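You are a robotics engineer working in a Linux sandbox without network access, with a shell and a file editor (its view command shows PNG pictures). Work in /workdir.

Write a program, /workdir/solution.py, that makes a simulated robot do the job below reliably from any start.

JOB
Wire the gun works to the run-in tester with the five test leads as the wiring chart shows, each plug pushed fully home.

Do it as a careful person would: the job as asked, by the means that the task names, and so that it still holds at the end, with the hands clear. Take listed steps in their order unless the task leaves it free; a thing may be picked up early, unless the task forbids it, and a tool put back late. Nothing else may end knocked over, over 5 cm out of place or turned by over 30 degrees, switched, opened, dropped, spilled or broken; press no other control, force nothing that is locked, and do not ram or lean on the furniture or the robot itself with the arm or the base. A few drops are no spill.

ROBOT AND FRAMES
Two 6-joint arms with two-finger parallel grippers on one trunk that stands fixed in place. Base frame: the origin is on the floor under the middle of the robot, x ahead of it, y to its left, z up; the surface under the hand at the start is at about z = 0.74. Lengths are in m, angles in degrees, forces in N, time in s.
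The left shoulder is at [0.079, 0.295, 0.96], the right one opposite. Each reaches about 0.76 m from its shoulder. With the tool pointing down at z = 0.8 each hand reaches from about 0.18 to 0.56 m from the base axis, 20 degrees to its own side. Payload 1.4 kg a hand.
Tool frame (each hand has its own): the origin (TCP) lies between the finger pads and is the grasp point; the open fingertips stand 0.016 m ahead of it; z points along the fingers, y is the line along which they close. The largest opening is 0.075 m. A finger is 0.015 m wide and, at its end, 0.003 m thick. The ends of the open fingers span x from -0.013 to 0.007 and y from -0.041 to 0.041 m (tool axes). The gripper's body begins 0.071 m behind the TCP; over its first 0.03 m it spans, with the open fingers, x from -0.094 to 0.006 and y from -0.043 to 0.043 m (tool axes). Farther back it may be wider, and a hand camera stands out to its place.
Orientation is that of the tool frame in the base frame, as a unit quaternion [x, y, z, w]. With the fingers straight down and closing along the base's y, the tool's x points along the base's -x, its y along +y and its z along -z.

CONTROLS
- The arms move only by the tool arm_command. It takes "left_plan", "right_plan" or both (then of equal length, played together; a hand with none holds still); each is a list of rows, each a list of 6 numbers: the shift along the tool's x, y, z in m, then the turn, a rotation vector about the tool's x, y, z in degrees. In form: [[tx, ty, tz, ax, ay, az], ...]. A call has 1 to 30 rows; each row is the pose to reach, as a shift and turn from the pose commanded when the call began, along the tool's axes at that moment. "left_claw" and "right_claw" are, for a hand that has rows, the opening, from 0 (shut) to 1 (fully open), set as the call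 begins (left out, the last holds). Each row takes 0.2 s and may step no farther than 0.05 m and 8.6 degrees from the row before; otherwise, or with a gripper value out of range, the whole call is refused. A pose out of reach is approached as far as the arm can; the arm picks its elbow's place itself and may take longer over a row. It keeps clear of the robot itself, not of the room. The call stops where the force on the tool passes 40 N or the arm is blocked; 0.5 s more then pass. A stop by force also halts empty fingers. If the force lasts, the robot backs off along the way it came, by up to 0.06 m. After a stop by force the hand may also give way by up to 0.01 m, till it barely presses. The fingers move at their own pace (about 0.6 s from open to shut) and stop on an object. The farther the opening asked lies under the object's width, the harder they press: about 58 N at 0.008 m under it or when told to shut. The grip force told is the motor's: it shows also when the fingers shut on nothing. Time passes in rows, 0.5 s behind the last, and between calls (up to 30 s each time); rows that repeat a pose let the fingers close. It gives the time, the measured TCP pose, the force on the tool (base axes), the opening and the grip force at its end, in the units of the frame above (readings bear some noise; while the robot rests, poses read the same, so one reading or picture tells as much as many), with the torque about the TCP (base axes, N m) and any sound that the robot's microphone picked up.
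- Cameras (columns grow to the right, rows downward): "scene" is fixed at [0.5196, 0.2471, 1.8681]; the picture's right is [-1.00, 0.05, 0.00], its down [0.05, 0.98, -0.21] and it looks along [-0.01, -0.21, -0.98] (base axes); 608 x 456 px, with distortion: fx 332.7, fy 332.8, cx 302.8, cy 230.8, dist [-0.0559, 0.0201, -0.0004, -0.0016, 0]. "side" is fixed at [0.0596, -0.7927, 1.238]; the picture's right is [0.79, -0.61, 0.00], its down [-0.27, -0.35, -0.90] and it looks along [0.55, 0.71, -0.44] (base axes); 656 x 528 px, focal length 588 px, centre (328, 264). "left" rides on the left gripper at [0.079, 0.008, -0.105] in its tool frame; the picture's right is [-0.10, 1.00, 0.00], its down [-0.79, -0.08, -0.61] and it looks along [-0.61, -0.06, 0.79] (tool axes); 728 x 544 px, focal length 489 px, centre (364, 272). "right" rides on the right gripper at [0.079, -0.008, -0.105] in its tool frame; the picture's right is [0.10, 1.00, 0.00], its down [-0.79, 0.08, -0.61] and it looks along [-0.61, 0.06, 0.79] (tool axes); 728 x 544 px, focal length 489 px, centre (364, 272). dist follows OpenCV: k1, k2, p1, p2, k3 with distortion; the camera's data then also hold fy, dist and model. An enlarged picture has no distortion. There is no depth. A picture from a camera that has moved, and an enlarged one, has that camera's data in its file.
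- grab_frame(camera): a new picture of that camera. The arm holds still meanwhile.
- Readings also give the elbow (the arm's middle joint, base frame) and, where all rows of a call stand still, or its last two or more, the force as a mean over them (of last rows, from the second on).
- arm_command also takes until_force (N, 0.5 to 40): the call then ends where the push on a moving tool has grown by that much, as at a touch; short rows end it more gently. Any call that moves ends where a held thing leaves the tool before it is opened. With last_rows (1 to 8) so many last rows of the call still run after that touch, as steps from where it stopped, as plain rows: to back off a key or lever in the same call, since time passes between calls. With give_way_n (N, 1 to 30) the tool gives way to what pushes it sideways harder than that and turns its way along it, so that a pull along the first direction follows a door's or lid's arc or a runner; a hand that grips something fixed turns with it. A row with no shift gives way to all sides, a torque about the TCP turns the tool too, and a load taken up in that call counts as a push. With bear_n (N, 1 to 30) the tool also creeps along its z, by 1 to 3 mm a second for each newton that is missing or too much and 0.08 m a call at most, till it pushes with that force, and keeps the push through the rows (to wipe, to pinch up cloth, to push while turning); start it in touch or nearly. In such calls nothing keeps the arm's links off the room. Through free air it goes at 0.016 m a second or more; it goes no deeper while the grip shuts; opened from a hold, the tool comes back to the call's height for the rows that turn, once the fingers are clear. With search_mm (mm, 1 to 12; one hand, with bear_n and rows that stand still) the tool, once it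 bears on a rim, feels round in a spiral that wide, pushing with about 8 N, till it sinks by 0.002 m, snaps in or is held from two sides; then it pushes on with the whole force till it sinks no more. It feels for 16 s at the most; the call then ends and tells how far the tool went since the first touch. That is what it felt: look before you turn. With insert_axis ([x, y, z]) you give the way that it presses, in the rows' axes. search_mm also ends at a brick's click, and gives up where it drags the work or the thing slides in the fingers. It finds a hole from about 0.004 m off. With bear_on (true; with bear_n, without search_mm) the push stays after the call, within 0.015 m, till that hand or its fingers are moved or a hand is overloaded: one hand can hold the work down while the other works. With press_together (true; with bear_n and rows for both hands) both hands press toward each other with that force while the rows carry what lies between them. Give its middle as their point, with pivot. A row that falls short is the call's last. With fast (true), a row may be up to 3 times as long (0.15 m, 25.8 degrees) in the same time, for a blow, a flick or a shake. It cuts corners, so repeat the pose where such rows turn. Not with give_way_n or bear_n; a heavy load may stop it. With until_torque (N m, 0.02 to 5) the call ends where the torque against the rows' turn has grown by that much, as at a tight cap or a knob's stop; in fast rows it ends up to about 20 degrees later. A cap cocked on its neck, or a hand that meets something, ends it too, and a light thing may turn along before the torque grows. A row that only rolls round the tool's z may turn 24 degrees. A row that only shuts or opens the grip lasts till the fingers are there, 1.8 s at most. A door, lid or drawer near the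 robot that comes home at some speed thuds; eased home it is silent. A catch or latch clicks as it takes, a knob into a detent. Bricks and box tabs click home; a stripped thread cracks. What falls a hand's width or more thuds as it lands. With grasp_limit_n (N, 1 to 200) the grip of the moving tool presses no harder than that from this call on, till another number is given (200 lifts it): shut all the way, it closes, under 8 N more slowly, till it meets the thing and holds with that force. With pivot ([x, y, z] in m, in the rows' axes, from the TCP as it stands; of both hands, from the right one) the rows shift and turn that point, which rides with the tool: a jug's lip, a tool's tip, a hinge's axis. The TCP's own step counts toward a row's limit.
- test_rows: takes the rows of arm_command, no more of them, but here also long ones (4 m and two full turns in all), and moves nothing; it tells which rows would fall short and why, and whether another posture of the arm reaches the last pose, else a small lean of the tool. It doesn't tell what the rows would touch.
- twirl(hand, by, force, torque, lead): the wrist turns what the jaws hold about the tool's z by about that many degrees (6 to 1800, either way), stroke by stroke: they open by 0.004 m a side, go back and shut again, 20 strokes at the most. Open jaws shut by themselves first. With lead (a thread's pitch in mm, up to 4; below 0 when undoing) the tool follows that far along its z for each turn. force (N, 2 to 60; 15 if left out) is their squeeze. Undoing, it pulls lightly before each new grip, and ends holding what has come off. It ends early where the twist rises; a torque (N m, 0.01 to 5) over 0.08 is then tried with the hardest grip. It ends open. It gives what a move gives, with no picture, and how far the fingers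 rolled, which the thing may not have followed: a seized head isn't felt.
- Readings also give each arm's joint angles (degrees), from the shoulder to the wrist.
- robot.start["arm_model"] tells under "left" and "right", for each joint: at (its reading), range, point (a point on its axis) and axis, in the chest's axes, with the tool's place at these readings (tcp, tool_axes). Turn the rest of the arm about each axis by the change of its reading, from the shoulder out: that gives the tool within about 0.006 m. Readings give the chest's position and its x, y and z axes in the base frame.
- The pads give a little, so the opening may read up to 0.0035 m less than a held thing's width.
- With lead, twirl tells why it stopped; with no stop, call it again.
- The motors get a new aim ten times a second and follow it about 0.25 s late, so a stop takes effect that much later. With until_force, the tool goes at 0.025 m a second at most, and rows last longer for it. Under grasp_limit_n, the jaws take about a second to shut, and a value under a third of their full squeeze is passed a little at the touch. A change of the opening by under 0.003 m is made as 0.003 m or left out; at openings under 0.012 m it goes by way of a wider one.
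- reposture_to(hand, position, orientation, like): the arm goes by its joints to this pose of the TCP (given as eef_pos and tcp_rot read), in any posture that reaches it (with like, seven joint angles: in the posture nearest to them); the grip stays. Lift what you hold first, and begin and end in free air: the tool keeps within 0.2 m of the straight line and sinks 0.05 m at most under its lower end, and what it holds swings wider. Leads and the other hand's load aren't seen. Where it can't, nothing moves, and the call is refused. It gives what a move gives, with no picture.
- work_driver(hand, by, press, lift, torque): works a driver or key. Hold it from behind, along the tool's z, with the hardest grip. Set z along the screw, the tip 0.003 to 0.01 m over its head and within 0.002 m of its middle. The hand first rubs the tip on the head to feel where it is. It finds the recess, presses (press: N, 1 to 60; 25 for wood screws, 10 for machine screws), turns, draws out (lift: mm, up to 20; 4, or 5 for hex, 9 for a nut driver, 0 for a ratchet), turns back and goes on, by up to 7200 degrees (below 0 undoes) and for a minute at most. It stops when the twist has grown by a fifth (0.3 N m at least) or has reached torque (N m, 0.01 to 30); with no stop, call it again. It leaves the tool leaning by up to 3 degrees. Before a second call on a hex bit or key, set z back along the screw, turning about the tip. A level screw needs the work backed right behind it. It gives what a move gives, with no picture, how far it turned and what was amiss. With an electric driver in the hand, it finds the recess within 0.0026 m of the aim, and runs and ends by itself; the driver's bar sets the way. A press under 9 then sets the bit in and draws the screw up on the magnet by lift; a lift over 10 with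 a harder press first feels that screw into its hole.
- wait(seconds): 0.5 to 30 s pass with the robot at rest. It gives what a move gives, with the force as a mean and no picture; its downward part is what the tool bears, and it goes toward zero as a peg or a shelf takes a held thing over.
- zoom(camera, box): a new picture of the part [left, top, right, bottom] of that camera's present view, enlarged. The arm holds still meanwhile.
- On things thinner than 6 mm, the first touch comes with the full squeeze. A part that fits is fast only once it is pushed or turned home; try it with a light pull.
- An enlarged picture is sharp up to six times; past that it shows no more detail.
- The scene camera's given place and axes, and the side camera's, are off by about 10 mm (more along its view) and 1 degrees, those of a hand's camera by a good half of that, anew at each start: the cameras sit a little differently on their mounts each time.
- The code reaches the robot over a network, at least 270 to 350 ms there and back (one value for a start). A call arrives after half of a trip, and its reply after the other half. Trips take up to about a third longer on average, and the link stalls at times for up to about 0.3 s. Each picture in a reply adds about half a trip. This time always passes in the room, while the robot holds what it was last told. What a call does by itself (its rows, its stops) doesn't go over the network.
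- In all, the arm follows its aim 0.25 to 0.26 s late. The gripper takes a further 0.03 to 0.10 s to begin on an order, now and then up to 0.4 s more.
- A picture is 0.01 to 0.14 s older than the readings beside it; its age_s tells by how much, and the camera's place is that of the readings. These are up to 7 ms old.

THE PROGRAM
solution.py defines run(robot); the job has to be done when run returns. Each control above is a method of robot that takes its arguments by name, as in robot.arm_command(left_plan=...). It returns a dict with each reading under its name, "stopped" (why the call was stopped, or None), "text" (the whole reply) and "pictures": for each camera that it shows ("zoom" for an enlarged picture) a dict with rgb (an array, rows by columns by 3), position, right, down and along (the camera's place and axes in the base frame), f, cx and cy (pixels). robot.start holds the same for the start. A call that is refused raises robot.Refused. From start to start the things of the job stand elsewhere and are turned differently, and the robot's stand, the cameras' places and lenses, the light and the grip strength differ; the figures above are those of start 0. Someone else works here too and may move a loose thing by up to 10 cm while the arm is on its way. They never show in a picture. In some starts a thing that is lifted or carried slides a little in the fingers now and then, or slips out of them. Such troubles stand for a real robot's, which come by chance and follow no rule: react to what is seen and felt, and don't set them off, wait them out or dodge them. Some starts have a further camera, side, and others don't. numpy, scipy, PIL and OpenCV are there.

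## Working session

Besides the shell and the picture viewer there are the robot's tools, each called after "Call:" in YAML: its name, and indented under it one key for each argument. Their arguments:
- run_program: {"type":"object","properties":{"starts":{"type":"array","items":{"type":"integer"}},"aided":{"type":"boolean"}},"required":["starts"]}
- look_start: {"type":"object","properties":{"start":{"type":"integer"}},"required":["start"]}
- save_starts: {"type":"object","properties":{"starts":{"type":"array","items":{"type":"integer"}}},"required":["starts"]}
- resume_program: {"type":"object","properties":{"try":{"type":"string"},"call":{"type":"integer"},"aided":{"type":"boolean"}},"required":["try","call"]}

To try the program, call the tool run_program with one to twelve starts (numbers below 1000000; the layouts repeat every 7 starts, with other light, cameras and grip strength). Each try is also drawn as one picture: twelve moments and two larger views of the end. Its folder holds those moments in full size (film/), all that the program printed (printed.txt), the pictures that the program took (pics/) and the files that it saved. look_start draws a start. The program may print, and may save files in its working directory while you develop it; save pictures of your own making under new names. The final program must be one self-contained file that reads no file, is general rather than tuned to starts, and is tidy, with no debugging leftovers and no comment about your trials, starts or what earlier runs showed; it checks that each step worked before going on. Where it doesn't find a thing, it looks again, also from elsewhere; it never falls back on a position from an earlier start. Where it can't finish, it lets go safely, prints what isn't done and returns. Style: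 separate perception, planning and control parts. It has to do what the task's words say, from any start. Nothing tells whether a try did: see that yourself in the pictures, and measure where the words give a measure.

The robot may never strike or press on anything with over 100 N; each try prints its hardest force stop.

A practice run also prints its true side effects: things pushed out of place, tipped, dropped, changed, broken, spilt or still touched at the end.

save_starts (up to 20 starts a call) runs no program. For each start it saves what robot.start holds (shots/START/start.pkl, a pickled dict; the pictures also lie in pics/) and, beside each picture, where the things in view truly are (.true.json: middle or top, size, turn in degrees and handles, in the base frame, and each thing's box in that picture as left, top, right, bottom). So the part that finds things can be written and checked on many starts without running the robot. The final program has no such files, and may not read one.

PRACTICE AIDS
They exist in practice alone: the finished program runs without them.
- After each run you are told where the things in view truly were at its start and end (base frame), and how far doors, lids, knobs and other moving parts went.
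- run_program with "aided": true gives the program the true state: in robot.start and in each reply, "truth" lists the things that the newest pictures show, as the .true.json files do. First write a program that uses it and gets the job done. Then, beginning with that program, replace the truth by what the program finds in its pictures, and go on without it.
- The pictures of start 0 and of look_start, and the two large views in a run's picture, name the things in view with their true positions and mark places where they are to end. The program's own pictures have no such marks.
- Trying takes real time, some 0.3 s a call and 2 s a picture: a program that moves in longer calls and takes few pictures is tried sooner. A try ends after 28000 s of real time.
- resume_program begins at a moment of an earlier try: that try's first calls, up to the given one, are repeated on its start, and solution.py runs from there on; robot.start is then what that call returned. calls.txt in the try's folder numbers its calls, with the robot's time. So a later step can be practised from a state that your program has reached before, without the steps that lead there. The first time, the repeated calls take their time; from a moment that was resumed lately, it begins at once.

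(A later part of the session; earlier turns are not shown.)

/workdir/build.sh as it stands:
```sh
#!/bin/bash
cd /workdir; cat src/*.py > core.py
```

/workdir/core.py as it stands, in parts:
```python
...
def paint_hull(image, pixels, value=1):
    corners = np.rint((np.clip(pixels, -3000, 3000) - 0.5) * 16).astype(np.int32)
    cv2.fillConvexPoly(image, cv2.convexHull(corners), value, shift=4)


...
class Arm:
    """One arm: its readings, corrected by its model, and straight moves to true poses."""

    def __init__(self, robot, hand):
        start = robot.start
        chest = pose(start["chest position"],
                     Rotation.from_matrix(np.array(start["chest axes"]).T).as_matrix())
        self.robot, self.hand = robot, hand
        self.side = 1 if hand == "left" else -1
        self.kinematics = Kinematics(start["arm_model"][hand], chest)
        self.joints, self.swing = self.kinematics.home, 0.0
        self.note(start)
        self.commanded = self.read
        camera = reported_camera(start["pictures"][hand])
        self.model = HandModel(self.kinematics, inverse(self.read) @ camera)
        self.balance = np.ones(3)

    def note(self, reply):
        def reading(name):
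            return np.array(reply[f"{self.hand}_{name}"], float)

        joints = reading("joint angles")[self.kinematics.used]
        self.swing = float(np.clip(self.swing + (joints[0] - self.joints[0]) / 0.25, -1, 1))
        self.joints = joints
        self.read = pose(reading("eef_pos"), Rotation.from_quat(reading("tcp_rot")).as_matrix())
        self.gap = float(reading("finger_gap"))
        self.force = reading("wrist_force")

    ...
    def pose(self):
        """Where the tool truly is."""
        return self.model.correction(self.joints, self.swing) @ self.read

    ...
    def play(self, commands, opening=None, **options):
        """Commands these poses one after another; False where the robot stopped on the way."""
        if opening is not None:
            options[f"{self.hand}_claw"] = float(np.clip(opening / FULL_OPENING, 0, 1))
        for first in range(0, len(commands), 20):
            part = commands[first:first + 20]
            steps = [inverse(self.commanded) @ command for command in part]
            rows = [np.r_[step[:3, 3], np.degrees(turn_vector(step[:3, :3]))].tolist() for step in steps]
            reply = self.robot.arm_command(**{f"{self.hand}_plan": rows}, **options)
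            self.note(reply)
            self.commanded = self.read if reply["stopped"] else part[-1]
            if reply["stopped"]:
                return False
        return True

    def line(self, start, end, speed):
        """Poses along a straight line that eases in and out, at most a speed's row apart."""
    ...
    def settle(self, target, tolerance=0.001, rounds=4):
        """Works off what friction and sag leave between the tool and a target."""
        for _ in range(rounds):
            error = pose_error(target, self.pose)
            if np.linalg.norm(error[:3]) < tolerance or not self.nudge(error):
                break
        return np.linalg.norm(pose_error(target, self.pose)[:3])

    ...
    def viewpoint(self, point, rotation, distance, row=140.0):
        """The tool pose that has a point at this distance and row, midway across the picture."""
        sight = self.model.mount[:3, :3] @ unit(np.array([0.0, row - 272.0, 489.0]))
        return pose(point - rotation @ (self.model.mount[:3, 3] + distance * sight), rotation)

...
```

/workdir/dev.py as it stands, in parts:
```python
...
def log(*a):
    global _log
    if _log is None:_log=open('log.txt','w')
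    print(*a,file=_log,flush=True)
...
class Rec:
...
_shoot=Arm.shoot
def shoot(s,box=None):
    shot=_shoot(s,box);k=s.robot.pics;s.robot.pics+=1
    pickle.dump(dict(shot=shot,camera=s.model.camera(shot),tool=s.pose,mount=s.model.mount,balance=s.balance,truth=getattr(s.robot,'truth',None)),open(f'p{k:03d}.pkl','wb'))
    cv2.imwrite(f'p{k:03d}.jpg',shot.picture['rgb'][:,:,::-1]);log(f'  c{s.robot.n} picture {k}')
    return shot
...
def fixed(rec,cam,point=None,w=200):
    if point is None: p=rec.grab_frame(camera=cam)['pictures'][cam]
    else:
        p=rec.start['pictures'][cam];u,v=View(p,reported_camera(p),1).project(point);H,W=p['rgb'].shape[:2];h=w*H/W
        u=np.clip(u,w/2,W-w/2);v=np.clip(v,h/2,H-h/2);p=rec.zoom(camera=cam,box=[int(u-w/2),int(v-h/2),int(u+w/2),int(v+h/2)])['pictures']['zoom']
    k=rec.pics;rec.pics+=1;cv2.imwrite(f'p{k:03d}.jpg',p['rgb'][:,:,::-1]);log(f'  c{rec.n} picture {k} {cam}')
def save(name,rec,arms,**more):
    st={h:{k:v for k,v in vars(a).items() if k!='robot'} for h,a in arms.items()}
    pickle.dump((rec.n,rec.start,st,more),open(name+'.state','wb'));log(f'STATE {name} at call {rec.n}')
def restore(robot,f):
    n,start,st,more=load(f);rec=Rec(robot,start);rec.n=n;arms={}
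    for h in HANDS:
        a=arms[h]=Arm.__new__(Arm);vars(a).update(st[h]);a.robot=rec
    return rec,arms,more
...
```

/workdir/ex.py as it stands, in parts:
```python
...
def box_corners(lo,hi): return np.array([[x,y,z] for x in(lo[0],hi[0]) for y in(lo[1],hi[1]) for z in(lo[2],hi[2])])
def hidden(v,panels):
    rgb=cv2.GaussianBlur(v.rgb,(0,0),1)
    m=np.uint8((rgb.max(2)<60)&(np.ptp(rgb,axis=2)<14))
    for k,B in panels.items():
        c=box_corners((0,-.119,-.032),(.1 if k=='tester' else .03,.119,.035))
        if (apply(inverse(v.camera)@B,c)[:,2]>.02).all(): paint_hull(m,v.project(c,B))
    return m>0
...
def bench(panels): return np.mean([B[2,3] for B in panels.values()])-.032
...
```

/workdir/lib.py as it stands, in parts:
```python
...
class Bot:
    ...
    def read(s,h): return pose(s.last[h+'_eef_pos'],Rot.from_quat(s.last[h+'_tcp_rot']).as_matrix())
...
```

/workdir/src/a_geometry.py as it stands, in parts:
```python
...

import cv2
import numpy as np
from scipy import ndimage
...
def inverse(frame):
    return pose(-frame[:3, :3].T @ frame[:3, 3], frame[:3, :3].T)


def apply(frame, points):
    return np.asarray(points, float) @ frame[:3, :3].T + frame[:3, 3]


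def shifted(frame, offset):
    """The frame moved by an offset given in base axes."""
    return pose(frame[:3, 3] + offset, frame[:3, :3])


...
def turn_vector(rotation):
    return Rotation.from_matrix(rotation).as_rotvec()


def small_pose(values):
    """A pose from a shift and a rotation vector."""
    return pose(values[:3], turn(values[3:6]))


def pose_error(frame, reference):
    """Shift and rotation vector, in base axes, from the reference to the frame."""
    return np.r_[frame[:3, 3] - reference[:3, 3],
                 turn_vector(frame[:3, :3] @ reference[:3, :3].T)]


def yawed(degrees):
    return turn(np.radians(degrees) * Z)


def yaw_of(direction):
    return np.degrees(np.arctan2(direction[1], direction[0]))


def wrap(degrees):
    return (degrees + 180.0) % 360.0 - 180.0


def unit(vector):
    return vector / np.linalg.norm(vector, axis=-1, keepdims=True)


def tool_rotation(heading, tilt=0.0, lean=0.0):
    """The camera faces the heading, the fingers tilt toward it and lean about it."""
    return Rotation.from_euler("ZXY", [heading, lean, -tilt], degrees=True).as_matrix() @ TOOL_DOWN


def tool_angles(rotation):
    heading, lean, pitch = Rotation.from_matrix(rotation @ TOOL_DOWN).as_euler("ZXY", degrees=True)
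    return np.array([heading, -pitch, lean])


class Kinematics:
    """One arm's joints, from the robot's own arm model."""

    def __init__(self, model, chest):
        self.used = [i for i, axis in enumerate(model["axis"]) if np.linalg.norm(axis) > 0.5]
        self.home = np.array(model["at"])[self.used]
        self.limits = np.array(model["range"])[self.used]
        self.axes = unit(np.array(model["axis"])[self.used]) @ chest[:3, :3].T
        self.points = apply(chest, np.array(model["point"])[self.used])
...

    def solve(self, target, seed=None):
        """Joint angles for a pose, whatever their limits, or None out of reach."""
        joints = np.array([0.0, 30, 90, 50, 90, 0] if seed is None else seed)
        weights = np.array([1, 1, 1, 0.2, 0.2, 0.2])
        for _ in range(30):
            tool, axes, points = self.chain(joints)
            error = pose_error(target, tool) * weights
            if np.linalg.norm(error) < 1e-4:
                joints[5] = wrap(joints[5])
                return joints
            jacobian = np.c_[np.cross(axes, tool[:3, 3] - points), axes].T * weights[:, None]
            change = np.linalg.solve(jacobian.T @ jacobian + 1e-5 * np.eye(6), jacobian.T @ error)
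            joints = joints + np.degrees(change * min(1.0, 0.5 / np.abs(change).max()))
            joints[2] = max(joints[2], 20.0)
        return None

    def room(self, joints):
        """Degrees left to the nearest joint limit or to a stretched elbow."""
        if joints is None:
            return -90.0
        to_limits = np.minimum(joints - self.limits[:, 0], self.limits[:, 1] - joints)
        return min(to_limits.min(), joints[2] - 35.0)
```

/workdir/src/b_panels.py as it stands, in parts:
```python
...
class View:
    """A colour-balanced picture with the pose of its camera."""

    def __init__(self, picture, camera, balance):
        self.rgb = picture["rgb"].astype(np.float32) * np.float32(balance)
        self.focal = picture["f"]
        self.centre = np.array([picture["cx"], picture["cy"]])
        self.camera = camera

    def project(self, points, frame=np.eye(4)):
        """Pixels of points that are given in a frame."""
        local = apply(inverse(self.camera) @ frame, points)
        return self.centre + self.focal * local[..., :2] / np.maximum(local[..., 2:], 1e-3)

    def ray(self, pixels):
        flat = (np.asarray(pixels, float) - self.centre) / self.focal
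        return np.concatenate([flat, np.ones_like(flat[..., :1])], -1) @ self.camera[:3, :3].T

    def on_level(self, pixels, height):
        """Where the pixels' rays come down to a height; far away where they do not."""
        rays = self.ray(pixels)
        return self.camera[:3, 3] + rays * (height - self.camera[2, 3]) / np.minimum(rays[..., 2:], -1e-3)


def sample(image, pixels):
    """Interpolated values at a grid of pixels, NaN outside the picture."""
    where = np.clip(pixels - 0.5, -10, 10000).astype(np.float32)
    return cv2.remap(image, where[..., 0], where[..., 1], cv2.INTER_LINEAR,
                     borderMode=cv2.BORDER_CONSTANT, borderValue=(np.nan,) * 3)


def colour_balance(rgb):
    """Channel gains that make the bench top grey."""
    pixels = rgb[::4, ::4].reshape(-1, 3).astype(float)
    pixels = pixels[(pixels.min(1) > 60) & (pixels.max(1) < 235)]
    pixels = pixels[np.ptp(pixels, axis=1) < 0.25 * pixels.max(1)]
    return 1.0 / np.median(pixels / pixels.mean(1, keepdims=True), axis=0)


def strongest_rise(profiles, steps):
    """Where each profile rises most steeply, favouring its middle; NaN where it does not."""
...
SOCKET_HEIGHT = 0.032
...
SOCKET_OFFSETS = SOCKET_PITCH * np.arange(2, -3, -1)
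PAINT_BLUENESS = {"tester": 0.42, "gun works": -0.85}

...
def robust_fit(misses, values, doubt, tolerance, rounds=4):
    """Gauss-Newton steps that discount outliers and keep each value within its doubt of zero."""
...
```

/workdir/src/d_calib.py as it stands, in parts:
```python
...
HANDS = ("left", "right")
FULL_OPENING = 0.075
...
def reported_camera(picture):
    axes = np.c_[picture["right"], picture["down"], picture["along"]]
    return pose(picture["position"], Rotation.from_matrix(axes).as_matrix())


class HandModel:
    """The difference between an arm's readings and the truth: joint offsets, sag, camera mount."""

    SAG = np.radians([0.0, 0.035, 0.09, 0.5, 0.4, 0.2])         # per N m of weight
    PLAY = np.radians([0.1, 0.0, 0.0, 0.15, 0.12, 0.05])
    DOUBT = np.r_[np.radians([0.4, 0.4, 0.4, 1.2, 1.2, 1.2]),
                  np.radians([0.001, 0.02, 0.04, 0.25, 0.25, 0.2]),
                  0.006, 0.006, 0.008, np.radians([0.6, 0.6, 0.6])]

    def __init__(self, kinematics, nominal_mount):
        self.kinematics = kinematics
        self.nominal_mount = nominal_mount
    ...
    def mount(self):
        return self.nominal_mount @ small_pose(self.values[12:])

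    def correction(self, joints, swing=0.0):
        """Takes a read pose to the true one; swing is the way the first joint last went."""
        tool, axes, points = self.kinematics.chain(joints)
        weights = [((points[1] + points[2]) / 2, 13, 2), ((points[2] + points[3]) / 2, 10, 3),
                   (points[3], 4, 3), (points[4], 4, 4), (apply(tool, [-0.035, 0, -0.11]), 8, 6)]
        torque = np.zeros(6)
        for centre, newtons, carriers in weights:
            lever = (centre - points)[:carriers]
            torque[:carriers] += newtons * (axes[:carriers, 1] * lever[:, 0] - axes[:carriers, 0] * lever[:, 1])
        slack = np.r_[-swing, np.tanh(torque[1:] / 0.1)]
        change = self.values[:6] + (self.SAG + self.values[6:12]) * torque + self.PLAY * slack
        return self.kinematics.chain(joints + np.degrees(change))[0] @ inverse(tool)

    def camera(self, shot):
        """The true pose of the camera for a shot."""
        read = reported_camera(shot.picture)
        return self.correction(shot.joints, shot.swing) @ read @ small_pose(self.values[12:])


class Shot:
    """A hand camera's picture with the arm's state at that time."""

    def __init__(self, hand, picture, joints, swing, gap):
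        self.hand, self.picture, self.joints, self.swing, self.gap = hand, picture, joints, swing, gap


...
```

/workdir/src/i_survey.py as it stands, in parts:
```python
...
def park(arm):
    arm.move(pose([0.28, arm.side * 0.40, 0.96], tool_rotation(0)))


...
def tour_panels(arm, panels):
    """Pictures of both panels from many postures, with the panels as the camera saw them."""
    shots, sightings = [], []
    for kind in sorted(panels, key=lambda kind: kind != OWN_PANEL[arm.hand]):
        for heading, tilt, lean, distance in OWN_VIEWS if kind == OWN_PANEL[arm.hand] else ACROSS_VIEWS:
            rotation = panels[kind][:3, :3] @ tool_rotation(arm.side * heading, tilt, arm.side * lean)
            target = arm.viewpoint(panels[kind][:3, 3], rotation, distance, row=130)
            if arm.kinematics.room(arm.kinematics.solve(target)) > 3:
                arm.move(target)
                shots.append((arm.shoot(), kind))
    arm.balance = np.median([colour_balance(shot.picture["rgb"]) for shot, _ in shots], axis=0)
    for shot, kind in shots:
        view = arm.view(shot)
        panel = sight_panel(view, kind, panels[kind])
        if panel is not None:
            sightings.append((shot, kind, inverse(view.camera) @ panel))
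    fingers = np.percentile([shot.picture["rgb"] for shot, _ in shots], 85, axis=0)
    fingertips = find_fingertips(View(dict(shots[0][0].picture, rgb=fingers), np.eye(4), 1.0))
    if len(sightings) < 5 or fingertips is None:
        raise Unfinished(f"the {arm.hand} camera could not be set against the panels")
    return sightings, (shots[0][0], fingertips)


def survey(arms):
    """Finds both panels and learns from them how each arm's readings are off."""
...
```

```bash
cd /workdir; export OMP_NUM_THREADS=1; python3 - <<'EOF'
import re
s=open('src/a_geometry.py').read()
s=s.replace('''def tool_rotation(heading''','''def box_corners(low, high):
    """A box's corners, indexed by their side along x, y and z."""
    return np.stack(np.meshgrid(*zip(low, high), indexing="ij"), -1)


def lattice(corners, counts):
    """Points spread evenly through the solid that eight corners span."""
    shares = [np.linspace([1.0, 0.0], [0.0, 1.0], count) for count in counts]
    return np.einsum("ai,bj,ck,ijkx->abcx", *shares, corners).reshape(-1, 3)


def box_distance(points, frame, low, high):
    """How far points lie outside a box; negative inside it."""
    local = apply(inverse(frame), points)
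    beyond = np.maximum(np.subtract(low, local), local - high)
    return np.linalg.norm(np.maximum(beyond, 0), axis=-1) + np.minimum(beyond.max(-1), 0)


def tool_rotation(heading''')
s=s.replace('''class Kinematics:''','''FINGER_SECTIONS = ((0.015, -0.007, 0.003), (-0.009, -0.030, 0.008), (-0.031, -0.050, 0.016),
                   (-0.041, -0.062, 0.021), (-0.055, -0.094, 0.026))        # z, front x, thickness
HAND_BOXES = (((-0.094, -0.047, -0.101), (0.012, 0.047, -0.055)),           # body, wrist, camera
              ((-0.075, -0.035, -0.180), (0.012, 0.035, -0.101)),
              ((0.010, -0.026, -0.130), (0.100, 0.026, -0.095)))


def gripper_parts(gap):
    """The hand's convex parts as points in the tool's frame, its camera last."""
    parts = []
    for side in (-1, 1):
        for sections in zip(FINGER_SECTIONS, FINGER_SECTIONS[1:]):
            corners = [[[(x, side * (gap / 2 + y), z) for y in (0, thickness)] for x in (front, 0.006)]
                       for z, front, thickness in sections]
            parts.append(lattice(np.array(corners), (4, 6, 2)))
    return parts + [lattice(box_corners(*box), (6, 6, 4)) for box in HAND_BOXES]


class Kinematics:''')
s=s.replace('''    def solve(self, target, seed=None):''','''    def jacobian(self, joints, point=(0, 0, 0)):
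        """Shift and turn, per radian of each joint, of a point given in the tool's frame."""
        tool, axes, points = self.chain(joints)
        return np.c_[np.cross(axes, apply(tool, point) - points), axes].T

    def bearing(self, points):
        """The direction, in degrees, in which points lie from the shoulder."""
        return yaw_of((np.asarray(points)[..., :2] - self.points[0, :2]).T)

    def solve(self, target, seed=None):''')
s=s.replace("joints = np.array([0.0, 30, 90, 50, 90, 0] if seed is None else seed)","joints = np.array([self.bearing(target[:3, 3]), 30, 90, 50, 90, 0] if seed is None else seed)")
s=s.replace('''        return min(to_limits.min(), joints[2] - 35.0)
''','''        return min(to_limits.min(), joints[2] - 35.0)

    def reaches(self, target, margin=4.0):
        return self.room(self.solve(target)) > margin
''')
open('src/a_geometry.py','w').write(s)

s=open('src/b_panels.py').read()
s=s.replace('''    def __init__(self, picture, camera, balance):
        self.rgb = picture["rgb"].astype(np.float32) * np.float32(balance)
        self.focal = picture["f"]
        self.centre = np.array([picture["cx"], picture["cy"]])
        self.camera = camera
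''','''    def __init__(self, picture, camera, balance):
        self.rgb = picture["rgb"].astype(np.float32) * np.float32(balance)
        self.focal = picture["f"]
        self.centre = np.array([picture["cx"], picture["cy"]])
        self.camera = camera
        self.hidden = np.zeros(self.rgb.shape[:2], np.uint8)

    @cached_property
    def hsv(self):
        return cv2.cvtColor(cv2.GaussianBlur(self.rgb, (0, 0), 0.8) / 255, cv2.COLOR_RGB2HSV)

    def hide(self, points, frame):
        """Marks the part of the picture that a convex body covers."""
        ahead = apply(inverse(self.camera) @ frame, points)[:, 2] > 0.015
        if ahead.sum() > 2:
            paint_hull(self.hidden, self.project(points[ahead], frame))

    def scale(self, point):
        """Pixels per metre at a point."""
        return self.focal / np.linalg.norm(point - self.camera[:3, 3])
''')
s=s.replace('''def colour_balance(rgb):''','''def paint_hull(image, pixels):
    corners = np.rint((np.clip(pixels, -30000, 30000) - 0.5) * 16).astype(np.int32)
    cv2.fillConvexPoly(image, cv2.convexHull(corners), 1, shift=4)


def colour_balance(rgb):''')
open('src/b_panels.py','w').write(s)
s=open('src/a_geometry.py').read()
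s=s.replace("import cv2\n","from functools import cached_property\n\nimport cv2\n")
open('src/a_geometry.py','w').write(s)

s=open('src/d_calib.py').read()
s=s.replace("SAG = np.radians([0.0, 0.035, 0.09, 0.5, 0.4, 0.2])         # per N m of weight","SAG = np.radians([0.035, 0.035, 0.09, 0.5, 0.4, 0.2])       # per N m of load")
s=s.replace('''    def correction(self, joints, swing=0.0):
        """Takes a read pose to the true one; swing is the way the first joint last went."""''','''    def correction(self, joints, swing=0.0, effort=0.0):
        """Takes a read pose to the true one, given the first joint's last way and the joints' push."""''')
s=s.replace("        torque = np.zeros(6)\n","        torque = np.zeros(6) - effort\n")
s=s.replace("slack = np.r_[-swing, np.tanh(torque[1:] / 0.1)]","slack = np.r_[np.clip(2 * torque[0] - swing, -1, 1), np.tanh(torque[1:] / 0.1)]")
s=s.replace("return self.correction(shot.joints, shot.swing) @ read","return self.correction(shot.joints, shot.swing, shot.effort) @ read")
s=s.replace('''    def __init__(self, hand, picture, joints, swing, gap):
        self.hand, self.picture, self.joints, self.swing, self.gap = hand, picture, joints, swing, gap''','''    effort = 0.0

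    def __init__(self, arm, picture):
        self.picture, self.hand, self.gap = picture, arm.hand, arm.gap
        self.joints, self.swing, self.effort = arm.joints, arm.swing, arm.effort''')
open('src/d_calib.py','w').write(s)
EOF
cat > src/c_plugs.py <<'EOF'

# =============================================================================
# Perception: leads and plugs
# A plug's frame: origin in the middle of the body's front face, x along the pin.
# =============================================================================

LEAD_COLOURS = {            # hue, hue tolerance, least saturation
    "brown": (20.0, 8.0, 0.28),
    "blue": (-136.0, 9.0, 0.40),
    "green": (132.0, 16.0, 0.26),
    "red": (1.5, 8.0, 0.38),
    "yellow": (44.0, 11.0, 0.38),
}
PLUG_RADIUS = 0.007
PIN_LENGTH = 0.014
BODY_LENGTH = 0.0325
PLUG_MIDDLE = -0.014 * X
OUTLINE_POINTS = 90


def tube(sections, squareness):
    """Vertices of a body along x, from (x, half width) sections."""
    angles = (np.arange(24) + 0.5) * np.pi / 12
    ring = np.c_[0 * angles, np.cos(angles), np.sin(angles)]
    ring /= ((np.abs(ring) ** squareness).sum(1) ** (1 / squareness))[:, None]
    return np.concatenate([x * X + half_width * ring for x, half_width in sections])


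PLUG_BODY = tube([(0.0, 0.006), (-0.0012, 0.007), (-0.0283, 0.007), (-BODY_LENGTH, 0.0048)], 3.7)
PLUG_TAIL = tube([(-BODY_LENGTH, 0.0027), (-0.046, 0.0017)], 2.0)


def lead_mask(view, colour):
    """Where the picture has a lead's colour."""
    centre, tolerance, least = LEAD_COLOURS[colour]
    hue, saturation, value = view.hsv.transpose(2, 0, 1)
    return (np.abs(wrap(hue - centre)) < tolerance) & (saturation > least) & (value > 0.11)


def plug_outline(view, plug):
    """Points of the body on its outline in the picture, with the outward normals there."""
    pixels = view.project(PLUG_BODY, plug)
    corners = cv2.convexHull(pixels.astype(np.float32), returnPoints=False).ravel()
    following = np.roll(corners, -1)
    sides = pixels[following] - pixels[corners]
    ends = np.cumsum(np.linalg.norm(sides, axis=1))
    places = (np.arange(OUTLINE_POINTS) + 0.5) * ends[-1] / OUTLINE_POINTS
    side = np.searchsorted(ends, places)
    left = ((ends[side] - places) / np.linalg.norm(sides[side], axis=1))[:, None]
    points = PLUG_BODY[corners[side]] * left + PLUG_BODY[following[side]] * (1 - left)
    return points, unit(sides[side][:, ::-1] * [1, -1])


def plug_evidence(view, colour):
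    """1 where the picture has the lead's colour, 0 where it may be covered, -1 elsewhere."""
    others = np.any([lead_mask(view, other) for other in LEAD_COLOURS if other != colour], axis=0)
    return np.float32(np.where(others | (view.hidden > 0), 0, np.where(lead_mask(view, colour), 1, -1)))


def plug_match(view, evidence, plug):
    """How well a plug at this pose explains the evidence, 1 at best."""
    body, tail = view.project(PLUG_BODY, plug), view.project(PLUG_TAIL, plug)
    margin = 0.0035 * view.scale(plug[:3, 3])
    both = np.r_[body, tail]
    low = np.maximum(np.floor(both.min(0) - margin), 0).astype(int)
    high = np.maximum(np.ceil(both.max(0) + margin), 0).astype(int)
    patch = evidence[low[1]:high[1], low[0]:high[0]]
    if not patch.size:
        return 0.0
    inside = np.zeros(patch.shape, np.uint8)
    paint_hull(inside, body - low)
    paint_hull(inside, tail - low)
    around = (cv2.distanceTransform(1 - inside, cv2.DIST_L2, 3) < margin) & (inside == 0)
    area = sum(cv2.contourArea(cv2.convexHull(np.float32(part))) for part in (body, tail))
    return (patch[inside > 0].sum() - 0.8 * (patch[around] > 0).sum()) / area


def plug_edges(view, colour, plug, reach):
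    """Outline points paired with the edges of the lead's colour found within a reach of them."""
    points, normals = plug_outline(view, plug)
    scale = view.scale(plug[:3, 3])
    steps = np.linspace(-reach, reach, 41) * scale
    pixels = view.project(points, plug)
    profiles = sample(view.tones, pixels[:, None] + steps[:, None] * normals[:, None])
    slopes = np.linalg.norm(np.nan_to_num(np.gradient(profiles, axis=1)), axis=2)
    rise = strongest_rise(np.cumsum(slopes, axis=1) - slopes / 2, steps)
    found = pixels + np.nan_to_num(rise)[:, None] * normals
    sides = found[:, None] + max(0.0005 * scale, 1.8) * np.array([[-1], [1]]) * normals[:, None]
    inside, outside = np.nan_to_num(sample(view.tones, sides)).transpose(1, 0, 2)
    hue, saturation, _ = cv2.cvtColor(inside[None] ** 2 / 255, cv2.COLOR_RGB2HSV)[0].T
    good = np.isfinite(rise) & (np.linalg.norm(inside - outside, axis=1) > 1.0)
    good &= (np.abs(wrap(hue - LEAD_COLOURS[colour][0])) < LEAD_COLOURS[colour][1] + 6) & (saturation > 0.15)
    good &= sample(np.float32(view.hidden), sides).max(1) < 0.5
    return points[good], found[good], normals[good], max(0.00015 * scale, 0.5)


def fit_plug(views, colour, guess, doubt, reaches=(0.003, 0.0018, 0.001)):
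    """The pose that lays the plug's outline on the views, and the share of it that agrees."""
    change = np.zeros(6)
    for reach in reaches:
        plug = guess @ small_pose(change)
        edges = [plug_edges(view, colour, plug, reach) for view in views]

        def misses(values):
            moved = guess @ small_pose(values)
            return np.concatenate([((view.project(points, moved) - found) * normals).sum(1) / error
                                   for view, (points, found, normals, error) in zip(views, edges)])

        if sum(len(points) for points, *_ in edges) < 8:
            return guess, 0.0
        change = robust_fit(misses, change, np.array(doubt), 1.5)
    return guess @ small_pose(change), (np.abs(misses(change)) < 2.0).sum() / (OUTLINE_POINTS * len(views))


def find_plugs(view, colour, places):
    """The plugs of one lead that lie on a level grid of places in this view, as (match, pose)."""
    evidence = plug_evidence(view, colour)
    top_view = np.nan_to_num(sample(np.maximum(evidence, 0), view.project(places)))
    top_view *= np.linalg.norm(places - view.camera[:3, 3], axis=-1) < 0.55
    blobs = cv2.GaussianBlur(top_view, (0, 0), 2.5) - cv2.GaussianBlur(top_view, (0, 0), 9)
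    peaks = np.argwhere((blobs == ndimage.maximum_filter(blobs, 11)) & (blobs > 0.28))
    plugs = []
    for row, column in sorted(peaks, key=lambda peak: -blobs[tuple(peak)])[:5]:
        def lying(yaw, slide):
            return pose(places[row, column], yawed(yaw)) @ pose(slide * X - PLUG_MIDDLE)

        def match(plug):
            return plug_match(view, evidence, plug)

        axis = max(range(0, 360, 12), key=lambda yaw: match(lying(yaw, 0.0)))
        for yaw in (axis, axis + 180):
            rough = max((lying(yaw, slide) for slide in np.arange(-0.009, 0.01, 0.003)), key=match)
            plug, _ = fit_plug([view], colour, rough, (0.005, 0.005, 0.0001, 0.002, 0.002, 0.2))
            plugs.append((match(plug), plug))
    return plugs


def distinct_plugs(plugs, least_match):
    """The best match at each place, best first."""
    distinct = []
    for match, plug in sorted(plugs, key=lambda fit: -fit[0]):
        middle = apply(plug, PLUG_MIDDLE)
        if match > least_match and all(np.linalg.norm(middle - apply(other, PLUG_MIDDLE)) > 0.014
                                       for _, other in distinct):
            distinct.append((match, plug))
    return distinct

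EOF
python3 - <<'EOF'
s=open('/workdir/src/b_panels.py').read()
s=s.replace('''    def hide(self, points, frame):''','''    @cached_property
    def tones(self):
        """The picture smoothed, on a scale that gives dark and bright edges a like weight."""
        return cv2.GaussianBlur(np.sqrt(self.rgb), (0, 0), max(0.7, self.focal / 1300))

    def hide(self, points, frame):''')
open('/workdir/src/b_panels.py','w').write(s)
EOF
cat > src/e_bench.py <<'EOF'

# =============================================================================
# Perception: the bench and what is on it
# =============================================================================

CELL = 0.002
PLACES = np.stack(np.meshgrid(np.arange(0.14, 0.8, CELL), np.arange(-0.72, 0.72, CELL), indexing="ij"), -1)
UNSEEN, BARE, OTHER = -3, -2, -1        # a cell holds one of these, or the number of a lead
PANEL_BOXES = {"tester": [((0.0, -0.119, -0.032), (0.100, 0.119, 0.035))],
               "gun works": [((0.0, -0.119, -0.032), (0.030, 0.119, 0.035)),
                             ((0.03, -0.119, -0.032), (0.120, 0.119, 0.050))]}
CHART_BOX = ((0.15, -0.27, -0.032), (0.36, 0.27, 0.31))         # from between the panels
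SEATED_PLUG_BOX = ((-0.042, -0.008, -0.008), (0.0, 0.008, 0.008))


class Bench:
    """The fixtures, the plugs that are home, and what the latest views show of the loose leads."""

    def __init__(self, panels, wiring):
        self.panels, self.wiring = panels, wiring
        self.height = np.mean([panel[2, 3] for panel in panels.values()]) - SOCKET_HEIGHT
        self.seated = set()
        self.top = np.zeros(PLACES.shape[:2], np.uint8)
        self.forget()

    def forget(self):
        """Drops the views, once a lead may have moved."""
        self.cells = np.full(PLACES.shape[:2], UNSEEN)
        self.views, self.found = [], {}

    def socket(self, colour, kind):
        return self.panels[kind] @ pose(SOCKET_OFFSETS[self.wiring[colour][kind]] * Y)

    def open_ends(self, colour):
        return [kind for kind in self.panels if (colour, kind) not in self.seated]

    def obstacles(self):
        """Boxes, as (frame, low, high), round all that stands fast on the bench."""
        between = pose(np.mean([panel[:3, 3] for panel in self.panels.values()], axis=0),
                       self.panels["tester"][:3, :3])
        return ([(panel, *box) for kind, panel in self.panels.items() for box in PANEL_BOXES[kind]]
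                + [(self.socket(*end), *SEATED_PLUG_BOX) for end in self.seated] + [(between, *CHART_BOX)])

    def clearance(self, points):
        return np.min([box_distance(points, *box) for box in self.obstacles()], axis=0)

    def level(self, rise):
        return np.dstack([PLACES, np.full(PLACES.shape[:2], self.height + rise)])

    def screen(self, view):
        """Hides the fixtures in a view, so that their paint is not taken for a lead."""
        for frame, low, high in self.obstacles():
            view.hide(lattice(box_corners(np.subtract(low, 0.002), np.add(high, 0.002)), (8, 8, 8)), frame)
        return view

    def absorb(self, view):
        """Enters a view in the map."""
        self.views.append(self.screen(view))
        _, saturation, value = view.hsv.transpose(2, 0, 1)
        shown = np.where((saturation < 0.2) & (value > 0.17), BARE, OTHER)
        for number, colour in enumerate(LEAD_COLOURS):
            shown[lead_mask(view, colour)] = number
        shown[view.hidden > 0] = UNSEEN
        places = self.level(0.002)
        pixels = np.float32(np.clip(view.project(places) - 0.5, -10, 10000))
        cells = cv2.remap(np.int16(shown), pixels[..., 0], pixels[..., 1], cv2.INTER_NEAREST,
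                          borderMode=cv2.BORDER_CONSTANT, borderValue=UNSEEN)
        seen = (cells != UNSEEN) & (unit(view.camera[:3, 3] - places)[..., 2] > 0.5)
        self.cells[seen] = cells[seen]
        plain = cv2.morphologyEx(np.uint8(seen & (cells == BARE)), cv2.MORPH_OPEN, np.ones((15, 15)))
        if plain.any():
            outline = cv2.convexHull(cv2.findNonZero(plain | self.top))
            cv2.fillConvexPoly(self.top, outline, 1)

    @staticmethod
    def at(chart, points):
        """A map's values at points."""
        index = np.rint((np.asarray(points)[..., :2] - PLACES[0, 0]) / CELL).astype(int)
        return chart[tuple(np.moveaxis(np.clip(index, 0, np.array(chart.shape) - 1), -1, 0))]

    def room_to_edge(self):
        return CELL * cv2.distanceTransform(np.pad(self.top, 1), cv2.DIST_L2, 5)[1:-1, 1:-1]

    def room_to_leads(self):
        """Each cell's distance from anything that is not bare bench."""
        taken = cv2.medianBlur(np.uint8(self.cells == UNSEEN), 5) | (self.cells >= 0) | (self.top == 0)
        return CELL * cv2.distanceTransform(np.uint8(taken == 0), cv2.DIST_L2, 5)

    def loose_plugs(self, colour, least_match=0.55):
        """The lead's plugs that the views show lying on the bench, as (match, pose), best first."""
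        for number, view in enumerate(self.views):
            if (number, colour) not in self.found:
                self.found[number, colour] = find_plugs(view, colour, self.level(PLUG_RADIUS))
        plugs = [fit for number in range(len(self.views)) for fit in self.found[number, colour]
                 if self.at(self.top, apply(fit[1], PLUG_MIDDLE))]
        return distinct_plugs(plugs, least_match)[:len(self.open_ends(colour))]

    def is_covered(self, colour):
        """Whether another lead lies across this one."""
        own = self.cells == list(LEAD_COLOURS).index(colour)
        steps = [(a, b) for a in range(5) for b in range(-4, 5) if 2.5 < np.hypot(a, b) < 4.5]
        between = np.any([np.roll(own, (a, b), (0, 1)) & np.roll(own, (-a, -b), (0, 1)) for a, b in steps], axis=0)
        return (between & (self.cells >= 0) & ~own & (self.top > 0)).sum() > 2
EOF
cat > src/h_arm.py <<'EOF'

# =============================================================================
# Control: one arm
# =============================================================================

JOINT_STIFFNESS = np.array([80.0, 75.0, 65.0, 10.5, 10.0, 9.0])         # N m per radian
TRAVEL_HEIGHT = 0.86


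class Setback(Exception):
    """A step that went wrong; a new look and a new plan may mend it."""


class Arm:
    """One arm: its readings, corrected by its model, and straight moves to true poses."""

    def __init__(self, robot, hand):
        start = robot.start
        chest = pose(start["chest position"],
                     Rotation.from_matrix(np.array(start["chest axes"]).T).as_matrix())
        self.robot, self.hand = robot, hand
        self.side = 1 if hand == "left" else -1
        self.kinematics = Kinematics(start["arm_model"][hand], chest)
        self.joints, self.swing, self.effort = self.kinematics.home, 0.0, np.zeros(6)
        self.note(start)
        self.commanded = self.read
        camera = reported_camera(start["pictures"][hand])
        self.model = HandModel(self.kinematics, inverse(self.read) @ camera)
        self.frame = start["pictures"][hand]
        self.balance = np.ones(3)
        self.sounds = ""

    def note(self, reply):
        def reading(name):
            return np.array(reply[f"{self.hand}_{name}"], float)

        joints = reading("joint angles")[self.kinematics.used]
        self.swing = float(np.clip(self.swing + (joints[0] - self.joints[0]) / 0.25, -1, 1))
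        self.joints = joints
        self.read = pose(reading("eef_pos"), Rotation.from_quat(reading("tcp_rot")).as_matrix())
        self.gap = float(reading("finger_gap"))
        self.force = reading("wrist_force")

    @property
    def pose(self):
        """Where the tool truly is."""
        return self.model.correction(self.joints, self.swing, self.effort) @ self.read

    def play(self, commands, opening=None, **options):
        """Commands these poses one after another; False where the robot stopped on the way."""
        if opening is not None:
            options[f"{self.hand}_claw"] = float(np.clip(opening / FULL_OPENING, 0, 1))
        for first in range(0, len(commands), 20):
            part = commands[first:first + 20]
            steps = [inverse(self.commanded) @ command for command in part]
            rows = [np.r_[step[:3, 3], np.degrees(turn_vector(step[:3, :3]))].tolist() for step in steps]
            reply = self.robot.arm_command(**{f"{self.hand}_plan": rows}, **options)
            self.note(reply)
            self.sounds += "".join(line for line in reply["text"].splitlines() if line.startswith("heard"))
            self.commanded = part[-1]
            if reply["stopped"]:
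                self.commanded, self.effort = self.read, np.zeros(6)
                return False
        return True

    def path(self, targets, speed):
        """Commands that go through true poses in straight lines; None where one is out of reach."""
        commands, joints = [self.commanded], self.joints
        least_room = min(0.0, self.kinematics.room(joints) - 3.0)
        for target in targets:
            end = self.kinematics.solve(target)
            if end is None:
                return None
            for command in line(commands[-1], inverse(self.model.correction(end)) @ target, speed):
                joints = self.kinematics.solve(command, joints)
                if self.kinematics.room(joints) < least_room:
                    return None
                commands.append(command)
        return commands[1:] + commands[-1:]

    def move(self, *targets, speed=0.22, opening=None):
        commands = self.path(targets, speed)
        if commands is None:
            raise Setback(f"the {self.hand} hand cannot reach its goal")
        if not self.play(commands, opening):
            raise Setback(f"the {self.hand} hand was stopped on its way")

    def travel(self, target, height=TRAVEL_HEIGHT, opening=None):
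        """Goes up, over and down to a pose, by way of an easy posture if need be."""
        over = [shifted(frame, max(height - frame[2, 3], 0.0) * Z) for frame in (self.pose, target)]
        middle = (over[0][:3, 3] + over[1][:3, 3]) / 2
        easy = pose(middle, tool_rotation(self.kinematics.bearing(middle), 10))
        start = over[:1] if self.pose[2, 3] < height - 0.005 else []
        end = over[1:] + [target] if target[2, 3] < height - 0.005 else [target]
        self.move(*(start + end if self.path(start + end, 0.22) else start + [easy] + end), opening=opening)

    def adjust(self, point, change=np.zeros(6), push=np.zeros(3), **options):
        """Shifts and turns a point of the tool a little, and adds to the force that it pushes with.

        The joints are springs, so each is aimed ahead by just what the force will bend it.
        """
        jacobian = self.kinematics.jacobian(self.joints, point)
        effort = jacobian[:3].T @ push
        step = np.degrees(np.linalg.solve(jacobian, change) + effort / JOINT_STIFFNESS)
        self.effort = self.effort + effort
        return self.shift_aim(step, **options)

    def shift_aim(self, step, pace=3.0, rest=1, **options):
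        """Changes the joints' aim by a step, at a pace in degrees a row."""
        chain = self.kinematics.chain
        aim = self.kinematics.solve(chain(self.joints)[0] @ inverse(self.read) @ self.commanded, self.joints)
        if aim is None:
            raise Setback(f"the {self.hand} arm is at the end of its reach")
        base = self.commanded @ inverse(chain(aim)[0])
        rows = int(np.abs(step).max() / pace) + 2
        commands = [base @ chain(aim + step * share)[0] for share in np.arange(1, rows + 1) / rows]
        return self.play(commands + commands[-1:] * rest, **options)

    def relax(self):
        """Takes back the push."""
        effort, self.effort = self.effort, np.zeros(6)
        if effort.any():
            self.shift_aim(-np.degrees(effort / JOINT_STIFFNESS))

    def settle(self, target, tolerance=0.001, rounds=3):
        """Works off what friction and sag leave between the tool and a target."""
        for _ in range(rounds):
            error = pose_error(target, self.pose)
            if np.linalg.norm(error[:3]) < tolerance:
                break
            if np.linalg.norm(error[:3]) > 0.04 or not self.adjust(np.zeros(3), error):
                raise Setback(f"the {self.hand} hand is held back")

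    def set_fingers(self, opening):
        return self.play([self.commanded] * 2, opening)

    def shoot(self, point=None, width=180):
        """A picture, or an enlarged one of so many pixels round a point."""
        if point is None:
            return Shot(self, self.robot.grab_frame(camera=self.hand)["pictures"][self.hand])
        whole = np.array(self.frame["rgb"].shape[1::-1])
        size = whole * width / whole[0]
        middle = View(self.frame, self.pose @ self.model.mount, 1.0).project(point)
        corner = np.clip(middle - size / 2, 0, whole - size)
        reply = self.robot.zoom(camera=self.hand, box=[int(edge) for edge in (*corner, *(corner + size))])
        return Shot(self, reply["pictures"]["zoom"])

    def view(self, shot):
        return View(shot.picture, self.model.camera(shot), self.balance)

    def look(self, point=None, width=180):
        """A view in which the hand itself is hidden."""
        view = self.view(self.shoot(point, width))
        for part in gripper_parts(self.gap)[:-1]:
            view.hide(part, self.pose)
        return view

    def viewpoint(self, point, rotation, distance, row=140.0):
        """The tool pose that has a point at this distance and row, midway across the picture."""
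        sight = self.model.mount[:3, :3] @ unit(np.array([0.0, row - self.frame["cy"], self.frame["f"]]))
        return pose(point - rotation @ (self.model.mount[:3, 3] + distance * sight), rotation)
EOF
python3 - <<'EOF'
s=open('/workdir/src/a_geometry.py').read()
s=s.replace('''FINGER_SECTIONS = ''','''def line(start, end, speed):
    """Poses for rows along a straight line that eases in and out."""
    angles = tool_angles(start[:3, :3])
    swing = tool_angles(end[:3, :3]) - angles
    shift = end[:3, 3] - start[:3, 3]
    rows = max(np.linalg.norm(shift) / (0.2 * speed), np.abs(swing).sum() / 8.0)
    pace = np.ones(int(np.ceil(rows)) + 1)
    pace[[0, -1]] = 0.5
    return [pose(start[:3, 3] + share * shift, tool_rotation(*(angles + share * swing)))
            for share in np.cumsum(pace) / pace.sum()]


FINGER_SECTIONS = ''',1)
open('/workdir/src/a_geometry.py','w').write(s)
s=open('/workdir/src/i_survey.py').read()
s=s.replace("arm.move(pose([0.28, arm.side * 0.40, 0.96], tool_rotation(0)))","arm.travel(pose([0.27, arm.side * 0.46, 0.95], tool_rotation(0)))")
s=s.replace("arm.kinematics.room(arm.kinematics.solve(target)) > 3","arm.path([target], 0.22)")
s+='''

SCAN_POSES = ((0.26, 0.42, 0.94, -10, 0.075), (0.37, 0.48, 0.97, 0, 0.0), (0.47, 0.40, 0.97, 3, 0.075),
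              (0.38, 0.16, 0.97, 0, 0.0), (0.28, 0.10, 0.94, -10, 0.075))       # x, y, z, tilt, opening


def scan(arm, bench):
    """Looks over the arm's half of the bench."""
    for x, y, z, tilt, opening in SCAN_POSES:
        arm.travel(pose([x, arm.side * y, z], tool_rotation(0, tilt)), opening=opening)
        bench.absorb(arm.look())
'''
open('/workdir/src/i_survey.py','w').write(s)

s=open('/workdir/dev.py').read()
s=s.replace("def shoot(s,box=None):\n    shot=_shoot(s,box);","def shoot(s,*a):\n    shot=_shoot(s,*a);")
s=s.replace("a=arms[h]=Arm.__new__(Arm);vars(a).update(st[h]);a.robot=rec","a=arms[h]=Arm.__new__(Arm);a.effort=np.zeros(6);a.sounds='';a.frame=start['pictures'][h];vars(a).update(st[h]);a.robot=rec")
s+='''WIRING={c:{'tester':t,'gun works':g} for c,t,g in (('brown',0,1),('blue',1,0),('green',2,3),('red',3,4),('yellow',4,2))}
PAL=np.array([(0,0,0),(150,150,150),(230,230,230),(30,70,130),(255,60,0),(0,170,0),(0,0,255),(0,220,255)],np.uint8)
def draw_bench(b,f,plugs=True,paths=()):
    im=PAL[b.cells+3].copy();im[b.top==0]//=3;im=cv2.resize(im,None,fx=1.5,fy=1.5,interpolation=cv2.INTER_NEAREST)
    px=lambda p:tuple(np.int32((np.asarray(p)[:2]-PLACES[0,0])/CELL*1.5)[::-1].tolist())
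    for (n,c),L in b.found.items():
        if n==0:
            for s,P in b.loose_plugs(c) if plugs else []: cv2.arrowedLine(im,px(apply(P,[-.03,0,0])),px(apply(P,[.03,0,0])),(255,0,255),1,cv2.LINE_AA)
    for path in paths:
        for a,c in zip(path,path[1:]): cv2.arrowedLine(im,px(a),px(c),(255,255,0),1,cv2.LINE_AA,0,.08)
    cv2.imwrite(f,im[::-1,::-1])
'''
s=s.replace("for (n,c),L in b.found.items():","for (n,c),L in list(b.found.items()):")
open('/workdir/dev.py','w').write(s)
EOF
./build.sh
cat > solution.py <<'EOF'
import sys; sys.path.insert(0,'/workdir')
from dev import *
def run(robot):
    rec=Rec(robot);arms={h:Arm(rec,h) for h in HANDS}
    panels=survey(arms);b=Bench(panels,WIRING)
    save('survey',rec,arms,panels=panels)
    for h in HANDS: scan(arms[h],b);park(arms[h])
    for c in LEAD_COLOURS: log(c,b.is_covered(c),[(round(s,2),apply(P,PLUG_MIDDLE)[:2],round(yaw_of(P[:,0]))) for s,P in b.loose_plugs(c)])
    draw_bench(b,'map.png');pickle.dump(b,open('bench.pkl','wb'))
    log(rec.test_rows(left_plan=[[0,0,.02,0,0,0],[.2,0,.1,0,0,0],[-.6,0,0,0,0,0]]))
EOF
python3 -c "import dev"
```

```text
(no output)
```

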